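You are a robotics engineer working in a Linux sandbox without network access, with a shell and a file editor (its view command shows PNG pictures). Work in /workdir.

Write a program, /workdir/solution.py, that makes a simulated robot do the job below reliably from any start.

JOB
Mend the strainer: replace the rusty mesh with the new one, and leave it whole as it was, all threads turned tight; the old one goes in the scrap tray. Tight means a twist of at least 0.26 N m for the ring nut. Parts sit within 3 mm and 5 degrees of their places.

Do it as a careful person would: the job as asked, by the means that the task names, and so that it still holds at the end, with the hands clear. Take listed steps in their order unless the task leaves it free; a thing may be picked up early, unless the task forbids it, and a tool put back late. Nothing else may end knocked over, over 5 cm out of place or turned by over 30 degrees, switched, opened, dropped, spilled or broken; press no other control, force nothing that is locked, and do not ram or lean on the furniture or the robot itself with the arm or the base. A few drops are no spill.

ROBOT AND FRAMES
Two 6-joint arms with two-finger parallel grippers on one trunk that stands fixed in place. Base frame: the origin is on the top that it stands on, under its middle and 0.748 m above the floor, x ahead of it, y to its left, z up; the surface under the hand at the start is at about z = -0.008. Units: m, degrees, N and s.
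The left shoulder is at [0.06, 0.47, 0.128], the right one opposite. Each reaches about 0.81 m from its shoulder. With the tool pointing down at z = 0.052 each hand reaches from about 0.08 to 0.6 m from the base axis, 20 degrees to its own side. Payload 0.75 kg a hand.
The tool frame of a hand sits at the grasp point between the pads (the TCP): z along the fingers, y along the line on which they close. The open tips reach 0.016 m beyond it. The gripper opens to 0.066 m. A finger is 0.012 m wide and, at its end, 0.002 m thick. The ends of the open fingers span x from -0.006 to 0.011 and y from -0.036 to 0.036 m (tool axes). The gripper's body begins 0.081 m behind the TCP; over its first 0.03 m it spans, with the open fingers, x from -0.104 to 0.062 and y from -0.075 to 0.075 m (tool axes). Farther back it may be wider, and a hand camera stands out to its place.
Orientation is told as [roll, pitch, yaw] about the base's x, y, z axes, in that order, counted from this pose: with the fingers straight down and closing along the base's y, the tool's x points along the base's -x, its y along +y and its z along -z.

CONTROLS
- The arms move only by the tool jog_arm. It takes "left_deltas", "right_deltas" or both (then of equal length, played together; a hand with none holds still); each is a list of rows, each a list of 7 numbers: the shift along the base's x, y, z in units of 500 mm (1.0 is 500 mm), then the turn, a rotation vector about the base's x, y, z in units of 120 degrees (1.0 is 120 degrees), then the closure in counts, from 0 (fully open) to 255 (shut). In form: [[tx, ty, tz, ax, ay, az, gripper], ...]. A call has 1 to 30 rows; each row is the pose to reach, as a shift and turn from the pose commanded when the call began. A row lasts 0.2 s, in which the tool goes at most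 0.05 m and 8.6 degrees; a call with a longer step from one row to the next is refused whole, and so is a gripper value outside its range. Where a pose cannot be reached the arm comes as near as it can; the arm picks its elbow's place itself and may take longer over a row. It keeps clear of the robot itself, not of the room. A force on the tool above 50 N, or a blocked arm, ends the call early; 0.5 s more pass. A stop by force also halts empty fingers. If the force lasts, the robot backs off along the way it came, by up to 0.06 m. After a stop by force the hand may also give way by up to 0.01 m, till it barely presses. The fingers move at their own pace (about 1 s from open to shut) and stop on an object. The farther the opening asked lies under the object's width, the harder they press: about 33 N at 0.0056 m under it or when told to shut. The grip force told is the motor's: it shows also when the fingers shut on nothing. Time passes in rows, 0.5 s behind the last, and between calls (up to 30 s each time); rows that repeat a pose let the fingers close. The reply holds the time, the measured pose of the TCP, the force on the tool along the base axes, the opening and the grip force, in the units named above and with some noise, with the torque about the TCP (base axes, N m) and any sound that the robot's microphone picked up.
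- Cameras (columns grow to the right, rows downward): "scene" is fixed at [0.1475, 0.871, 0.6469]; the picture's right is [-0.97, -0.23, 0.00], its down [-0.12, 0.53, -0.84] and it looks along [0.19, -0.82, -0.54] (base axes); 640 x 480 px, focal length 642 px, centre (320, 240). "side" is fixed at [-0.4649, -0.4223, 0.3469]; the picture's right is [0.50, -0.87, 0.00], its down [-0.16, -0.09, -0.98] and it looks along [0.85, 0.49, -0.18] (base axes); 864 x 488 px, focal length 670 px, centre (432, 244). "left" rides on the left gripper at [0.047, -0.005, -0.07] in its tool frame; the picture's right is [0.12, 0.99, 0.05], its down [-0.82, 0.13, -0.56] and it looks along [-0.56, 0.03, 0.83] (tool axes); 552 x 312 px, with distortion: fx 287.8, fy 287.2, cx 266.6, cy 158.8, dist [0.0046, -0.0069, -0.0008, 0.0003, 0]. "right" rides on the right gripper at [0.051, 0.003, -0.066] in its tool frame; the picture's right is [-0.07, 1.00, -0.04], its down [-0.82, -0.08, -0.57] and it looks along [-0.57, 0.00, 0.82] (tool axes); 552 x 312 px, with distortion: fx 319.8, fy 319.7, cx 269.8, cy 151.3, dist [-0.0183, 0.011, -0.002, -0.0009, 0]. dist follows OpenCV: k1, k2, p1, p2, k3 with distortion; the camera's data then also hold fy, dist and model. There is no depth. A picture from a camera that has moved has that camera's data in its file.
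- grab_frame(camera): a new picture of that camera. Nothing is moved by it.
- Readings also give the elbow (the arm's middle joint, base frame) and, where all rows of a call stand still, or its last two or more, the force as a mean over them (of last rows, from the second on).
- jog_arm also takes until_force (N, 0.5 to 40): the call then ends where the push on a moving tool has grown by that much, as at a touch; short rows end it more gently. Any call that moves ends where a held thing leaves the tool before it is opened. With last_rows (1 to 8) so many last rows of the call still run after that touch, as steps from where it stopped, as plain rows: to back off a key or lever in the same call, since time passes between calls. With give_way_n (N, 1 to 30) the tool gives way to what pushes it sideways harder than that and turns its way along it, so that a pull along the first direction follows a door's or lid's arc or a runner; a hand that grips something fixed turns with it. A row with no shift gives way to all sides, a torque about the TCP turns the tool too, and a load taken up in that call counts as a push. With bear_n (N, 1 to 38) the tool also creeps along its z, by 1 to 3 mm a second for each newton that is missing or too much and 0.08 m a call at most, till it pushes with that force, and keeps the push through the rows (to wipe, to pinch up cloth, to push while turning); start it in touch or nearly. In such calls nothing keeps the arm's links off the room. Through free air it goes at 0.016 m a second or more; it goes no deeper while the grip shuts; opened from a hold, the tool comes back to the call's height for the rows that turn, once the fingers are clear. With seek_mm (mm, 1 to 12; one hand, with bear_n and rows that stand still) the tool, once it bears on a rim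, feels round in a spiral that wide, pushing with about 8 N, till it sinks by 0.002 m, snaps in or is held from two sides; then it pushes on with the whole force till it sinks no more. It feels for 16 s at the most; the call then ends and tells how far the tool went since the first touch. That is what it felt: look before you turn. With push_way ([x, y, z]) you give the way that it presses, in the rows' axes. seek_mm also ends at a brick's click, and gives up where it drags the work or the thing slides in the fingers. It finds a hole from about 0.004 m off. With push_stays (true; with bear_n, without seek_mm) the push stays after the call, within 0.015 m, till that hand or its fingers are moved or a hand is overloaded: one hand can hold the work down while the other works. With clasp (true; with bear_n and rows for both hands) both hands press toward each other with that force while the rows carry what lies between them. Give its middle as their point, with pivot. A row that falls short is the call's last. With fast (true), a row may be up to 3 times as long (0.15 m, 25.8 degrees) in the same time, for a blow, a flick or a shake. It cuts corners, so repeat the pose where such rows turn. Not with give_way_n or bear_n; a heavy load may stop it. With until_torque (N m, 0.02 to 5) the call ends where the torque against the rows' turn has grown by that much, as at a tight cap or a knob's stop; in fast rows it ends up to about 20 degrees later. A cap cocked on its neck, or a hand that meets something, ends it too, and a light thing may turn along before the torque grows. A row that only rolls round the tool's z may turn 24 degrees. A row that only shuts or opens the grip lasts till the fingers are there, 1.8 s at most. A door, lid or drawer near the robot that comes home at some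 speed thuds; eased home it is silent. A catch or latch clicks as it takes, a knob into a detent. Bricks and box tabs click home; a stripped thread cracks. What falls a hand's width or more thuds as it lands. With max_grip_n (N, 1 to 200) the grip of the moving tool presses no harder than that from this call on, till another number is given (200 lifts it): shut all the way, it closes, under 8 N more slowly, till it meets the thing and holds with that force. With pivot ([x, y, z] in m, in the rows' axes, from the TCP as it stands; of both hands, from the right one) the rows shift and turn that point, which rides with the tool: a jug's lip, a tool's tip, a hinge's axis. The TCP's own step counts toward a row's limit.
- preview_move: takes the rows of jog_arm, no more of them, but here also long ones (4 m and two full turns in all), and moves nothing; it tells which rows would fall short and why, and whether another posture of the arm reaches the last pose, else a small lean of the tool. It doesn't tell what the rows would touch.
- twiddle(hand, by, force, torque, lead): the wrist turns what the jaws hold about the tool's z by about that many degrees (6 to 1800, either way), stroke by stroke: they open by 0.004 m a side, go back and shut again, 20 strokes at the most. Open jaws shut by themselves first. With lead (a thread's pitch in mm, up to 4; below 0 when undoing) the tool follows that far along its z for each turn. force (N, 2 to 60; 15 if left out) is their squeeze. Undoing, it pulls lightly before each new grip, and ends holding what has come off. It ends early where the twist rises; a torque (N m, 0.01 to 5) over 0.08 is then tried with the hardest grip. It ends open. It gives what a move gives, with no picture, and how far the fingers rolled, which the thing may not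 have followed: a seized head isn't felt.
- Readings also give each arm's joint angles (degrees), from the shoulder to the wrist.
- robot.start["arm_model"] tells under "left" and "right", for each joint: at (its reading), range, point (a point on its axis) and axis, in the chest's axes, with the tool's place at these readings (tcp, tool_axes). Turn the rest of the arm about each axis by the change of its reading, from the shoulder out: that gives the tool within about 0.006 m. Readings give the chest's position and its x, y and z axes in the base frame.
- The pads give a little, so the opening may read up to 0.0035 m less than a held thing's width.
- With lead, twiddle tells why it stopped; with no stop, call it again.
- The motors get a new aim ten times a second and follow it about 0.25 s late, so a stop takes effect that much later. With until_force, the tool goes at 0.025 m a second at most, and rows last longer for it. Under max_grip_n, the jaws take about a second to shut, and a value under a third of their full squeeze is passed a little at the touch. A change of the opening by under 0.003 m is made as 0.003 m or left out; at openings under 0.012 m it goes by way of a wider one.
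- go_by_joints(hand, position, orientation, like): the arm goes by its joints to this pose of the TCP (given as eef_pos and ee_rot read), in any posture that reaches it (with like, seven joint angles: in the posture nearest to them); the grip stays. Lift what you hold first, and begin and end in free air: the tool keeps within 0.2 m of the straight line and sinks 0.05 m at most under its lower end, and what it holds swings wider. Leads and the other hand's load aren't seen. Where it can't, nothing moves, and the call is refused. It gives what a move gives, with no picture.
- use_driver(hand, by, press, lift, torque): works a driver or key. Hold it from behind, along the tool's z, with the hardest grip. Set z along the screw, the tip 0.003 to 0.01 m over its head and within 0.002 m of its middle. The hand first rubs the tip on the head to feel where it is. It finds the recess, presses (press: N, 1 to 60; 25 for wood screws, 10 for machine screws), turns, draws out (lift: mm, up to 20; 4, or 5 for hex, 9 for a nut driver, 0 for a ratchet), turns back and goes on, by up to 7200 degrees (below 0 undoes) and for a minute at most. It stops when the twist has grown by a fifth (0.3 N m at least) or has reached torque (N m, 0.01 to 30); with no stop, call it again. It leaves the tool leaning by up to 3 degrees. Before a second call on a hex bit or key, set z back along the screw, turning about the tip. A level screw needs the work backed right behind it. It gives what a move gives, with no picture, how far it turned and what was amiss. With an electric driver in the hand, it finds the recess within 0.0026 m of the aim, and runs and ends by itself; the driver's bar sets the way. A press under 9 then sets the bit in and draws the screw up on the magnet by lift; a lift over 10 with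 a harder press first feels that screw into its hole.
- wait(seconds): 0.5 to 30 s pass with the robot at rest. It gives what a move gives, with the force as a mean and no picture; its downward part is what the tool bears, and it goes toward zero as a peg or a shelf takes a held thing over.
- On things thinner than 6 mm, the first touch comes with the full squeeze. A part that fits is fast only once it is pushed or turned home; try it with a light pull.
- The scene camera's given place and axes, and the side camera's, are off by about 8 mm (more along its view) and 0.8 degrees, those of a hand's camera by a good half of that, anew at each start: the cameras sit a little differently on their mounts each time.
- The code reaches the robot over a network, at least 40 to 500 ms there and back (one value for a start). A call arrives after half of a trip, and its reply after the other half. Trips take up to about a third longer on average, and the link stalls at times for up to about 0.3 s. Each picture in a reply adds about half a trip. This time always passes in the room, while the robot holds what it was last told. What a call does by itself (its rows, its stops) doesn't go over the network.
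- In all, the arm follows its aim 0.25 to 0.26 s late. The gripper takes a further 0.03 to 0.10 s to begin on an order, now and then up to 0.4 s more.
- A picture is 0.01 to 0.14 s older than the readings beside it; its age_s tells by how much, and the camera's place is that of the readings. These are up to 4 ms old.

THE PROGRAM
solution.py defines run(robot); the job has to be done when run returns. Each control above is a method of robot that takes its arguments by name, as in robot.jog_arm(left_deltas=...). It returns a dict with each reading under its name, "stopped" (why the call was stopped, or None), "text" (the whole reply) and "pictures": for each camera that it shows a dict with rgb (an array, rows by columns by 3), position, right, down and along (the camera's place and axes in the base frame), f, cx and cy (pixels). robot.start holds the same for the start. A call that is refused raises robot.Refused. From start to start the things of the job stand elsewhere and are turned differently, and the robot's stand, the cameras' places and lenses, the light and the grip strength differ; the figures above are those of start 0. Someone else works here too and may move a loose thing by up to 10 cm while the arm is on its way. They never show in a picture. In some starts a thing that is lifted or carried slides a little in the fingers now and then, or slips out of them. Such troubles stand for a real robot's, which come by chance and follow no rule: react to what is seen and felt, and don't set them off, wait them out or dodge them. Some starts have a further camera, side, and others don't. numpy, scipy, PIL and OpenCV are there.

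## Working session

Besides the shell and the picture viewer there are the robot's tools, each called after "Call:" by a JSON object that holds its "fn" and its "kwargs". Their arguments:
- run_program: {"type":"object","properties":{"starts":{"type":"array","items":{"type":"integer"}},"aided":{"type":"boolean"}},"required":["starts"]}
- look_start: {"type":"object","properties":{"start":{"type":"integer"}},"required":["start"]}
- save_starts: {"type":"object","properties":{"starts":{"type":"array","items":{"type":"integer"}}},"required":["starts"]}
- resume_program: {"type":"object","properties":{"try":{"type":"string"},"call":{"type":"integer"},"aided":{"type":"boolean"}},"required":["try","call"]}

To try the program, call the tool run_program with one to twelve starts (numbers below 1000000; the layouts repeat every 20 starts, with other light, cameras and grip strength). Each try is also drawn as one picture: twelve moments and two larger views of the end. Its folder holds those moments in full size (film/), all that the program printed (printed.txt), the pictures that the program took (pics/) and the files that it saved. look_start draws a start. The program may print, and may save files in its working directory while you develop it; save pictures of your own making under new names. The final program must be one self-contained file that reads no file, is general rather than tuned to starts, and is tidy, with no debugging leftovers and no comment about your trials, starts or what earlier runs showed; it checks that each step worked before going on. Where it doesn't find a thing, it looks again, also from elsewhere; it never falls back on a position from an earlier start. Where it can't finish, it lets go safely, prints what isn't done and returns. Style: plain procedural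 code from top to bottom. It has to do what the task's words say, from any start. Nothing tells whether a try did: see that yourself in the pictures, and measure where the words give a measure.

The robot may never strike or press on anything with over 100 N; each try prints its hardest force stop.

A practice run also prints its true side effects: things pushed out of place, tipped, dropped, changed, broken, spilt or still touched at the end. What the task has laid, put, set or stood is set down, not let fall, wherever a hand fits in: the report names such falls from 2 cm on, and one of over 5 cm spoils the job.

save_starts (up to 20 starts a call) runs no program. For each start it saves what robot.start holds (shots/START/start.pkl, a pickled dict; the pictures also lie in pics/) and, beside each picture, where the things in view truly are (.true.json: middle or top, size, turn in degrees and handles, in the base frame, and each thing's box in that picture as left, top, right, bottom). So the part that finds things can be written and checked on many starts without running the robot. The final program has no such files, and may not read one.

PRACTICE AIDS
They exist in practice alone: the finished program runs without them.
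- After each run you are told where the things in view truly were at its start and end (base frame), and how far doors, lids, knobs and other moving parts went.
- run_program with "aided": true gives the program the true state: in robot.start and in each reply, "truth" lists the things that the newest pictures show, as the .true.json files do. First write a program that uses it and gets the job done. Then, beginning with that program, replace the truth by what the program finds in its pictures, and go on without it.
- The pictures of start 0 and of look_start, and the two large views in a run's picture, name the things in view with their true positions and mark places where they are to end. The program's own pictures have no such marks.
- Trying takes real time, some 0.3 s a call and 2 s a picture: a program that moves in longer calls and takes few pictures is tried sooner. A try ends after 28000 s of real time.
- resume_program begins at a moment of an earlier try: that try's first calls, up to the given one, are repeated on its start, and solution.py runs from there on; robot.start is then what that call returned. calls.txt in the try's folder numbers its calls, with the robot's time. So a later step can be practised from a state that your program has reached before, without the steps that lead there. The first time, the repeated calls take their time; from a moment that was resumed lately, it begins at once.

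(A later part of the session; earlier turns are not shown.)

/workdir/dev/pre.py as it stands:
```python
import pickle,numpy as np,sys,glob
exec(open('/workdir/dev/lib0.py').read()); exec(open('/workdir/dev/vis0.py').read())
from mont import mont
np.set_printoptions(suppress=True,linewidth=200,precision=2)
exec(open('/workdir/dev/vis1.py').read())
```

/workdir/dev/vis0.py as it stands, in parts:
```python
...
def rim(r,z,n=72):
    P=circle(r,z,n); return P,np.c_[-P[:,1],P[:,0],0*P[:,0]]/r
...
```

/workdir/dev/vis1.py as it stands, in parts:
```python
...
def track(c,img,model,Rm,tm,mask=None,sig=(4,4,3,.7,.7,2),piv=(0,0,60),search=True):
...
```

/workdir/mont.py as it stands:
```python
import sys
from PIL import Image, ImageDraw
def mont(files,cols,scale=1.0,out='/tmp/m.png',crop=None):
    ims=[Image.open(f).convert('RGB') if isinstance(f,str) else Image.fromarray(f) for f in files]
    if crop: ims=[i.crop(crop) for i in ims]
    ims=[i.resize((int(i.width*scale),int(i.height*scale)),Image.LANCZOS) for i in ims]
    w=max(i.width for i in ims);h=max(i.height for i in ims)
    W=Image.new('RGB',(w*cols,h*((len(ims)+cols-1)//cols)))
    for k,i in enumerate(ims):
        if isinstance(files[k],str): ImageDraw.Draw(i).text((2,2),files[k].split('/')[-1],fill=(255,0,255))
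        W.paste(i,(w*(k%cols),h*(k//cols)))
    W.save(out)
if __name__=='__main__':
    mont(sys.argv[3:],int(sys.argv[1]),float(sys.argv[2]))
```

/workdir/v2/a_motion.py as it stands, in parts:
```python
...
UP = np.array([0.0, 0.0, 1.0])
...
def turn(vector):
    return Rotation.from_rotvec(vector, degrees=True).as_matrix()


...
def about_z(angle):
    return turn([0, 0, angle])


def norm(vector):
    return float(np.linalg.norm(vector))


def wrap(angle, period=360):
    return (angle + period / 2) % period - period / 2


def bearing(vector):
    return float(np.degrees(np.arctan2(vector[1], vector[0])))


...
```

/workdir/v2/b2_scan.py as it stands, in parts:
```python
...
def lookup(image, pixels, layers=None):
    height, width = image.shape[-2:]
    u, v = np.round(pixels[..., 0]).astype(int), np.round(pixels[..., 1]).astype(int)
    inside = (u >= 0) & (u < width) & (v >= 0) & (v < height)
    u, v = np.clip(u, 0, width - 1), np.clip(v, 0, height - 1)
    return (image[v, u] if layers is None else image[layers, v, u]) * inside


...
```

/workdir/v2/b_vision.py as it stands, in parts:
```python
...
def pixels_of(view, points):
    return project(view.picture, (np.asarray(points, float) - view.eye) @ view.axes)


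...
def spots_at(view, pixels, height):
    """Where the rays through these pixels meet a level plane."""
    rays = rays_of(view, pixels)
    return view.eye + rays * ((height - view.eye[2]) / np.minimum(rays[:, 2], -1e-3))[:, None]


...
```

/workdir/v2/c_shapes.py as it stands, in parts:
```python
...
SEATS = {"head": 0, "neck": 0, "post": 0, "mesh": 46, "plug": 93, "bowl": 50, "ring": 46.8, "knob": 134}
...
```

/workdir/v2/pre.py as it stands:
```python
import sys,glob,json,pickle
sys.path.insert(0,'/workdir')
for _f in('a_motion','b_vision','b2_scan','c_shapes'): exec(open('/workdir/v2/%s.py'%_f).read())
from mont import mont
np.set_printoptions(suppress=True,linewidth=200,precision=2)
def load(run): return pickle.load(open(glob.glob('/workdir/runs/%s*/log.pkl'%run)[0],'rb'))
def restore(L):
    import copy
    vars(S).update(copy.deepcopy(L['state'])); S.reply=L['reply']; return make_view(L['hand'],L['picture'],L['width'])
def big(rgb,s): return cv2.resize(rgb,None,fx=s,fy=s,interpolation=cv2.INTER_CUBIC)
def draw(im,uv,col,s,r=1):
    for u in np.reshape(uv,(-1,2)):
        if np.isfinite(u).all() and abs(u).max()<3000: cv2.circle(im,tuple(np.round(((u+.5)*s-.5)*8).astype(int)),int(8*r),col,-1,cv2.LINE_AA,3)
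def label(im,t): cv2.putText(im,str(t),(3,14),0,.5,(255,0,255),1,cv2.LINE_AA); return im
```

View /tmp/m.png

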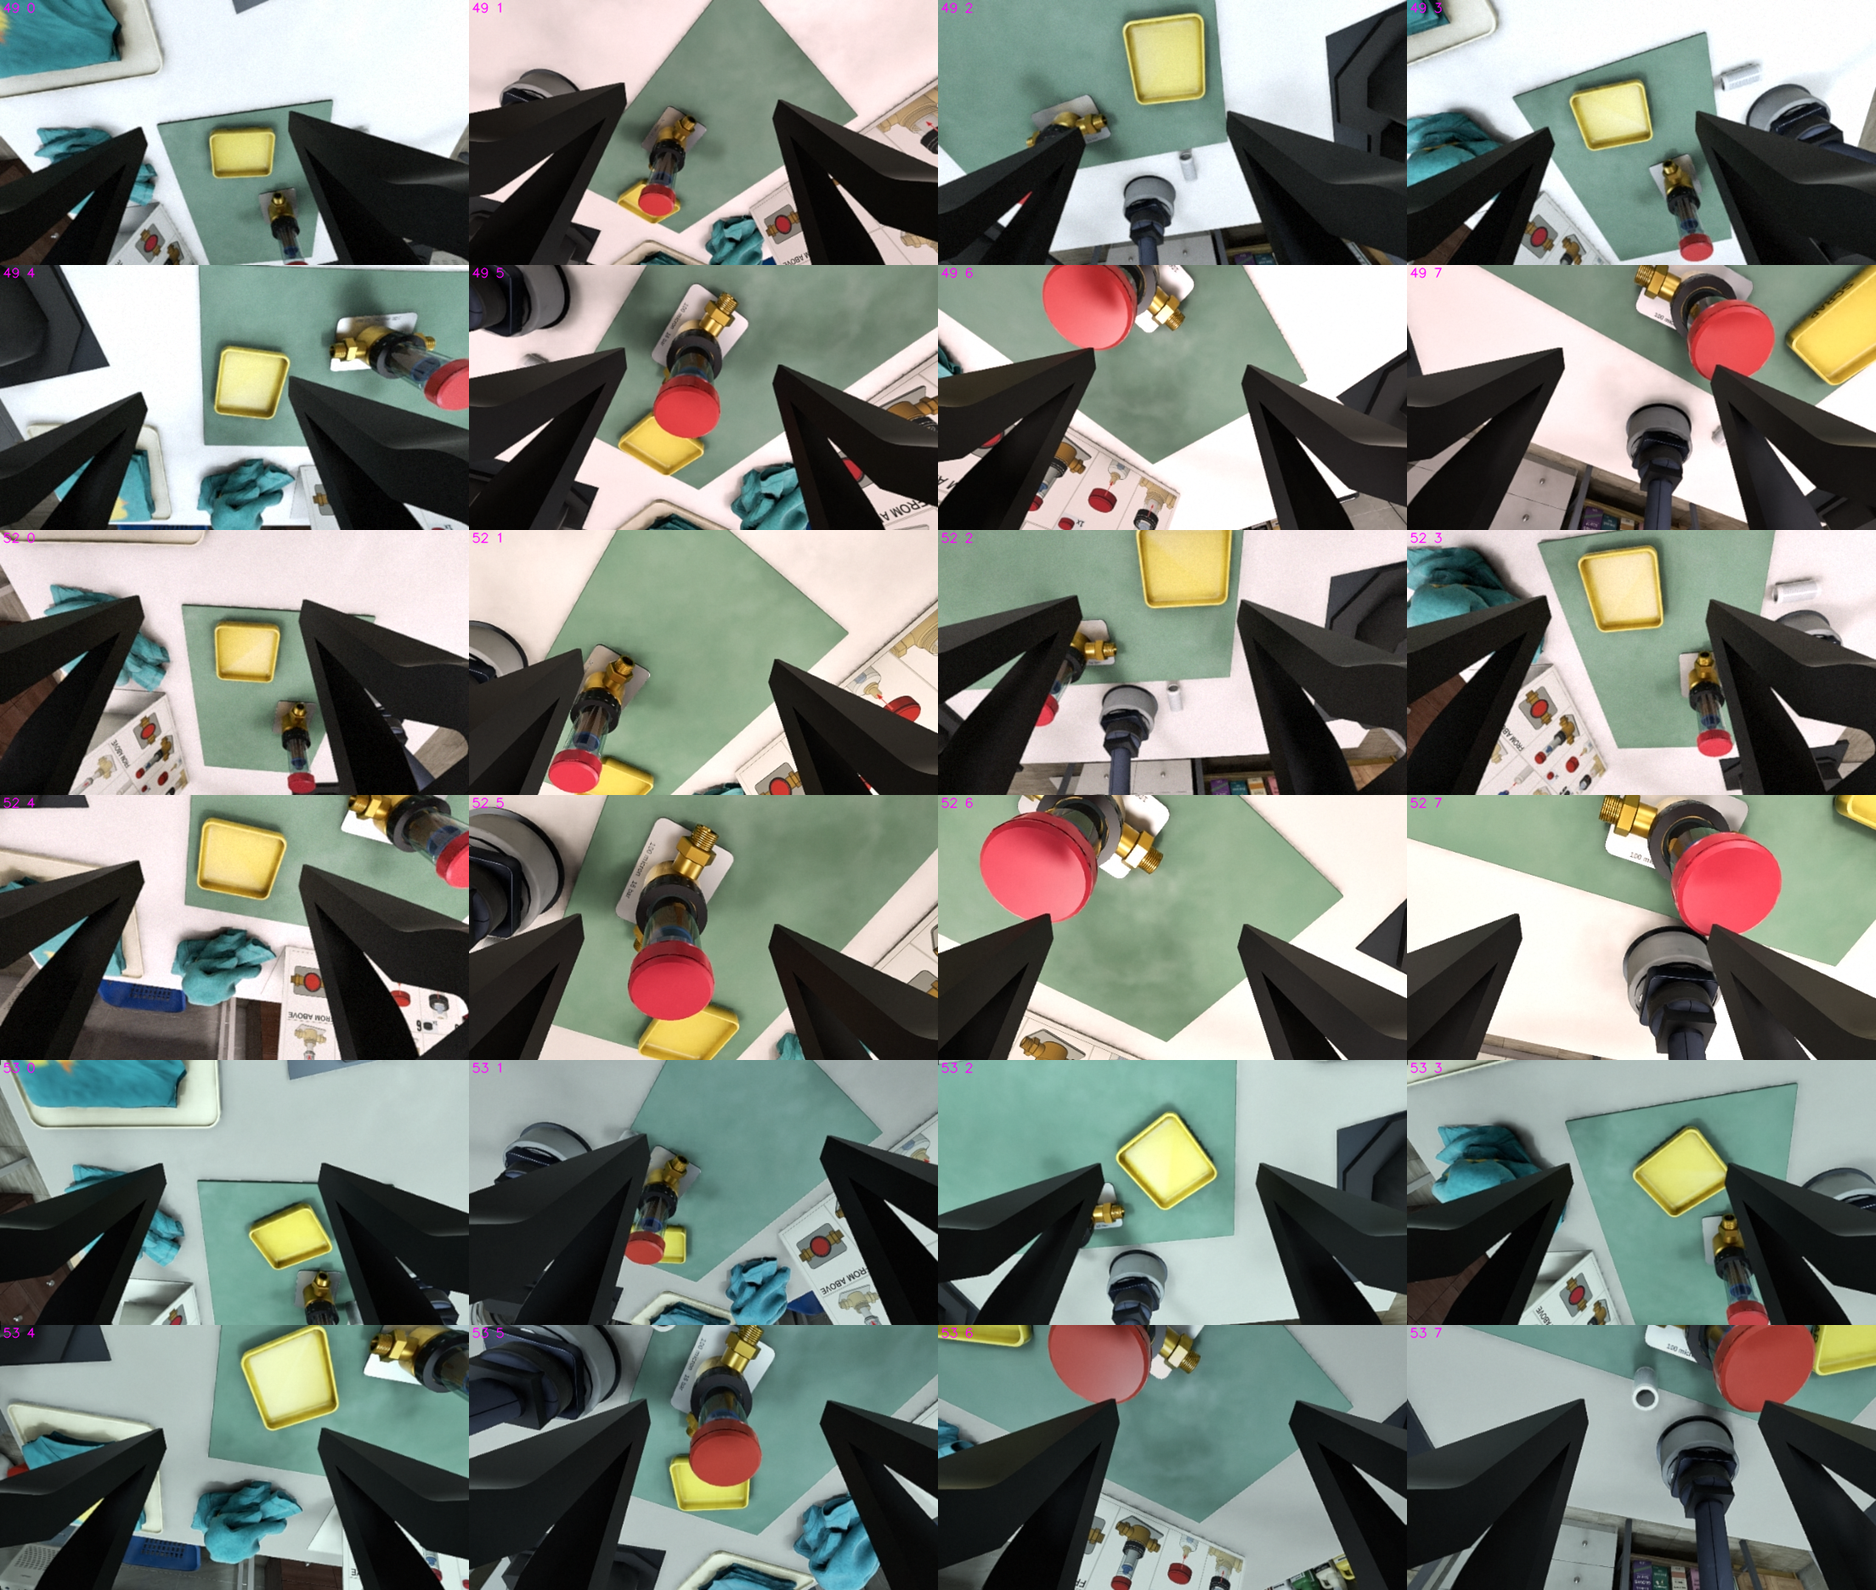

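```bash
cd /workdir; cat > /tmp/t.py <<'EOF'
exec(open('/workdir/v2/pre.py').read())
import time
K={k:SEATS[k] for k in('head','ring','bowl','knob')}
for n in (41,42,43,46,48,49,52,53,54,55,56,59):
    L=load('021_start%d'%n); T={}
    for l in L:
        for t in l['truth']: T[t['name']]=t
    foot=lambda k:np.r_[T[k]['centre'][:2],T[k]['foot_top_z'][0]]*1000
    for i in (1,3,5):
        if i>=len(L): continue
        v=restore(L[i]); h=v.hand
        lg=np.log(cv2.GaussianBlur(v.picture['rgb'].astype(np.float32),(0,0),1.2)+8); a,b=lg[...,0]-lg[...,1],lg[...,1]-lg[...,2]
        lum=lg.min(2); w=(lum>=np.percentile(lum,92)); wb=np.array([np.median(a[w]),np.median(b[w])])
        red=((a>.4)&(b<.45*a)&~v.hidden).astype(np.uint8)
        k,lab,st,cen=cv2.connectedComponentsWithStats(red); best=None
        for j in range(1,k):
            p=spots_at(v,cen[j],146)[0]
            if st[j,4]<150 or norm(p[:2]-foot('strainer head')[:2])>90: continue
            fits=[track(v,K,p-146*UP,about_z(y),(10,10,8,3,3,5),pivot=145) for y in range(-170,0,15)]
            ms=sorted(round(f.match,2) for f in fits)
            f=max(fits,key=lambda f:f.match); f=track(v,K,f.origin,f.axes,(3,3,3,1,1,2),pivot=145); best=f
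        if best is None: print(n,i,h,'none'); continue
        f=best; s='%d %d %s %s %.2f %d'%(n,i,h[0],ms[-1::-5],f.match,f.count)+' %s %s %.0f'%((f.origin-foot('strainer head')).round(),(f.axes[:2,2]*57).round(1),wrap(bearing(f.axes[:,0])-T['strainer head']['yaw'],180))
        if f.match>.5:
            Rw=turn(np.degrees(np.cross(UP,f.axes[:,2]))); W=lambda p:f.origin+(np.array(p)-foot('strainer head'))@Rw.T
            def samp(P):
                u=pixels_of(v,W(P)); ok=lookup(~v.hidden,u)>0
                if ok.sum()<3: return '-'
                return '%.2f,%.2f'%(np.median(lookup(a,u)[ok])-wb[0],np.median(lookup(b,u)[ok])-wb[1])
            B=about_z(T['strainer board']['yaw']); bb=foot('strainer board')+8*UP
            s+=' wb%s %d'%(wb,np.exp(np.median(lum[w]))-8)+' knob '+samp(np.vstack([rim(r,150)[0] for r in(5,15)])+foot('strainer head'))+' board '+samp(np.array([[x,y,0] for x in range(-230,230,20) for y in range(-120,121,20)])@B.T+bb)+' tray '+samp(np.vstack([rim(r,10)[0] for r in(10,25,35)])+foot('scrap tray'))+' brass '+samp((np.array([[x,y,30] for x in(-56,-46,-34,34,46,56) for y in(-4,0,4)])@about_z(T['strainer head']['yaw']).T)+foot('strainer head'))
        print(s)
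EOF
python3 /tmp/t.py
```

```text
41 1 l [0.59, 0.39, 0.35] 0.59 400 [-1. -6. -1.] [ 0.7 -0.5] 1 wb[-0.07  0.02] 215 knob 1.01,-0.11 board -0.20,0.12 tray 0.05,0.74 brass 0.10,0.34
41 3 right none
41 5 l [0.67, 0.43, 0.41] 0.66 366 [-2. -5. -1.] [0.5 0.4] 1 wb[-0.07  0.02] 218 knob 1.10,-0.14 board -0.19,0.12 tray 0.05,0.74 brass 0.19,0.22
42 1 l [0.64, 0.42, 0.4] 0.63 386 [ 10.  12. -15.] [ 0.7 -3.6] 2 wb[-0.01  0.02] 230 knob 0.97,0.15 board -0.25,0.11 tray -0.06,0.34 brass 0.10,0.45
42 3 r [0.59, 0.44, 0.4] 0.59 385 [  4. -10. -14.] [-1.5  4.9] 3 wb[-0.06  0.02] 183 knob 0.84,0.07 board -0.21,0.10 tray 0.02,0.27 brass 0.15,0.48
42 5 r [0.62, 0.44, 0.38] 0.62 380 [10. -8. -6.] [-1.9  2.6] 4 wb[-0.06  0.02] 174 knob 0.77,0.04 board -0.21,0.10 tray 0.03,0.56 brass 0.20,0.42
43 1 l [0.61, 0.44, 0.39] 0.60 405 [-1.  5. -7.] [ 2.6 -1.3] 4 wb[ 0.01 -0.01] 200 knob 0.89,0.06 board -0.20,0.11 tray 0.75,0.11 brass 0.14,0.47
43 3 right none
43 5 l [0.71, 0.44, 0.4] 0.71 385 [-4.  4. -2.] [ 2.2 -0.4] 4 wb[ 0.01 -0.01] 184 knob 0.89,0.05 board -0.20,0.11 tray 0.03,0.63 brass 0.14,0.15
46 1 l [0.59, 0.42, 0.37] 0.59 385 [12.  1. -3.] [-0.4 -2.5] 1 wb[-0.05  0.09] 223 knob 0.96,-0.04 board -0.18,0.11 tray 0.07,0.66 brass 0.16,0.43
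46 3 right none
46 5 l [0.68, 0.44, 0.4] 0.68 324 [ 7. -1. -1.] [-1.1 -0.6] 0 wb[-0.05  0.09] 212 knob 0.95,-0.04 board -0.17,0.11 tray 0.07,0.67 brass 0.21,0.01
48 1 l [0.57, 0.42, 0.4] 0.57 386 [-16.  10.  -3.] [ 6.3 -2.5] 2 wb[0.14 0.11] 190 knob 0.94,0.01 board -0.20,0.11 tray 0.04,0.73 brass 0.16,0.41
48 3 r [0.66, 0.45, 0.42] 0.64 383 [-21.  13.   1.] [ 0.8 -0.8] 2 wb[0.04 0.04] 173 knob 0.92,-0.06 board -0.18,0.12 tray 0.06,0.39 brass 0.20,0.55
48 5 r [0.74, 0.48, 0.44] 0.74 372 [-12.   7.  -3.] [ 1.  -0.7] 2 wb[0.05 0.04] 173 knob 0.76,-0.07 board -0.19,0.12 tray - brass 0.16,0.10
49 1 l [0.62, 0.47, 0.4] 0.61 390 [-10. -14.  -3.] [ 0.2 -1.6] -2 wb[0.08 0.  ] 234 knob 1.10,-0.03 board -0.21,0.11 tray 1.06,-0.02 brass 0.15,0.48
49 3 r [0.61, 0.49, 0.45] 0.61 384 [-15.   4.  -9.] [-0.9  3.7] 3 wb[-0. -0.] 254 knob 0.95,-0.06 board -0.23,0.08 tray 0.00,0.28 brass 0.12,0.43
49 5 l [0.69, 0.4, 0.38] 0.69 385 [-6. -9. -3.] [-0.1  0.6] -2 wb[0.06 0.  ] 237 knob 1.07,-0.04 board -0.19,0.12 tray 0.08,0.69 brass 0.17,0.29
52 1 l [0.56, 0.42, 0.4] 0.56 319 [-5. -8. -1.] [ 0.3 -0.1] -0 wb[0.05 0.03] 232 knob 1.20,-0.25 board -0.20,0.15 tray 0.04,0.69 brass 0.26,0.59
52 3 r [0.58, 0.49, 0.47] 0.58 318 [-20.   7.   5.] [3.3 1.5] -0 wb[ 0.03 -0.01] 244 knob 1.09,-0.16 board -0.19,0.15 tray 0.04,0.25 brass 0.19,0.52
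52 5 l [0.71, 0.44, 0.42] 0.71 394 [-5. -5. -1.] [0.7 0.3] -0 wb[0.07 0.04] 212 knob 1.18,-0.26 board -0.21,0.15 tray 0.06,0.69 brass 0.13,0.49
53 1 l [0.6, 0.47, 0.45] 0.59 289 [-8. -4. -7.] [-0.8 -2.3] -2 wb[-0.07  0.01] 181 knob 1.00,0.14 board -0.23,0.05 tray 0.06,0.48 brass 0.20,0.51
53 3 r [0.66, 0.47, 0.42] 0.67 225 [-36.  16.  21.] [ 3.8 -2.7] 2 wb[-0.08  0.02] 181 knob 1.02,-0.06 board -0.25,0.07 tray 0.07,0.54 brass 0.10,0.18
53 5 l [0.73, 0.45, 0.41] 0.73 368 [-1. -4. -5.] [-0.6 -0. ] -3 wb[-0.07  0.01] 181 knob 0.96,0.12 board -0.23,0.05 tray 0.95,0.16 brass 0.15,0.37
54 1 l [0.6, 0.45, 0.39] 0.60 398 [ 9.  3. -9.] [-0.4 -2.9] 1 wb[-0.03 -0.01] 244 knob 0.76,0.20 board -0.18,0.08 tray 0.02,0.43 brass 0.12,0.50
54 3 r [0.61, 0.45, 0.38] 0.59 397 [16.  2. -2.] [-1.7  2.6] -0 wb[-0.  0.] 254 knob 0.76,0.05 board -0.23,0.14 tray 0.03,0.59 brass 0.08,0.36
54 5 r [0.69, 0.44, 0.4] 0.68 388 [10.  1. -3.] [-2.5  1.1] 1 wb[-0.02  0.02] 247 knob 0.59,0.00 board -0.21,0.12 tray 0.06,0.74 brass 0.12,0.19
55 1 l [0.61, 0.48, 0.47] 0.61 383 [-14.   6.  -7.] [ 2.3 -2.6] -1 wb[ 0.   -0.05] 206 knob 0.99,-0.07 board -0.22,0.12 tray 0.09,0.69 brass 0.13,0.39
55 3 r [0.62, 0.49, 0.47] 0.62 365 [-7. -5. -4.] [1.1 2.8] 1 wb[ 0.07 -0.02] 237 knob 0.96,-0.04 board -0.20,0.11 tray 0.05,0.36 brass 0.22,0.54
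56 1 l [0.57, 0.37, 0.36] 0.56 388 [ 5. -5. -3.] [ 0.  -1.7] 0 wb[-0.05  0.06] 230 knob 1.07,0.00 board -0.22,0.08 tray 1.04,0.01 brass 0.17,0.51
56 3 right none
56 5 l [0.67, 0.41, 0.4] 0.66 377 [ 1. -5. -2.] [-0.4 -0.1] 1 wb[-0.05  0.07] 221 knob 1.17,-0.01 board -0.21,0.08 tray 0.06,0.88 brass 0.18,0.23
59 1 l [0.66, 0.5, 0.48] 0.66 385 [ 30.   9. -13.] [-3.4 -4.4] 2 wb[-0.01 -0.04] 206 knob 0.77,0.24 board -0.19,0.07 tray 0.65,0.33 brass 0.11,0.40
59 3 r [0.7, 0.49, 0.44] 0.71 410 [ -0. -13. -14.] [1.6 3. ] -0 wb[0.02 0.02] 201 knob 0.88,0.09 board -0.21,0.11 tray 0.06,0.33 brass 0.13,0.43
59 5 r [0.73, 0.49, 0.45] 0.72 337 [  1. -14.  -5.] [1.2 2.4] -0 wb[0.02 0.03] 225 knob 0.62,0.02 board -0.23,0.10 tray - brass 0.02,0.22
```

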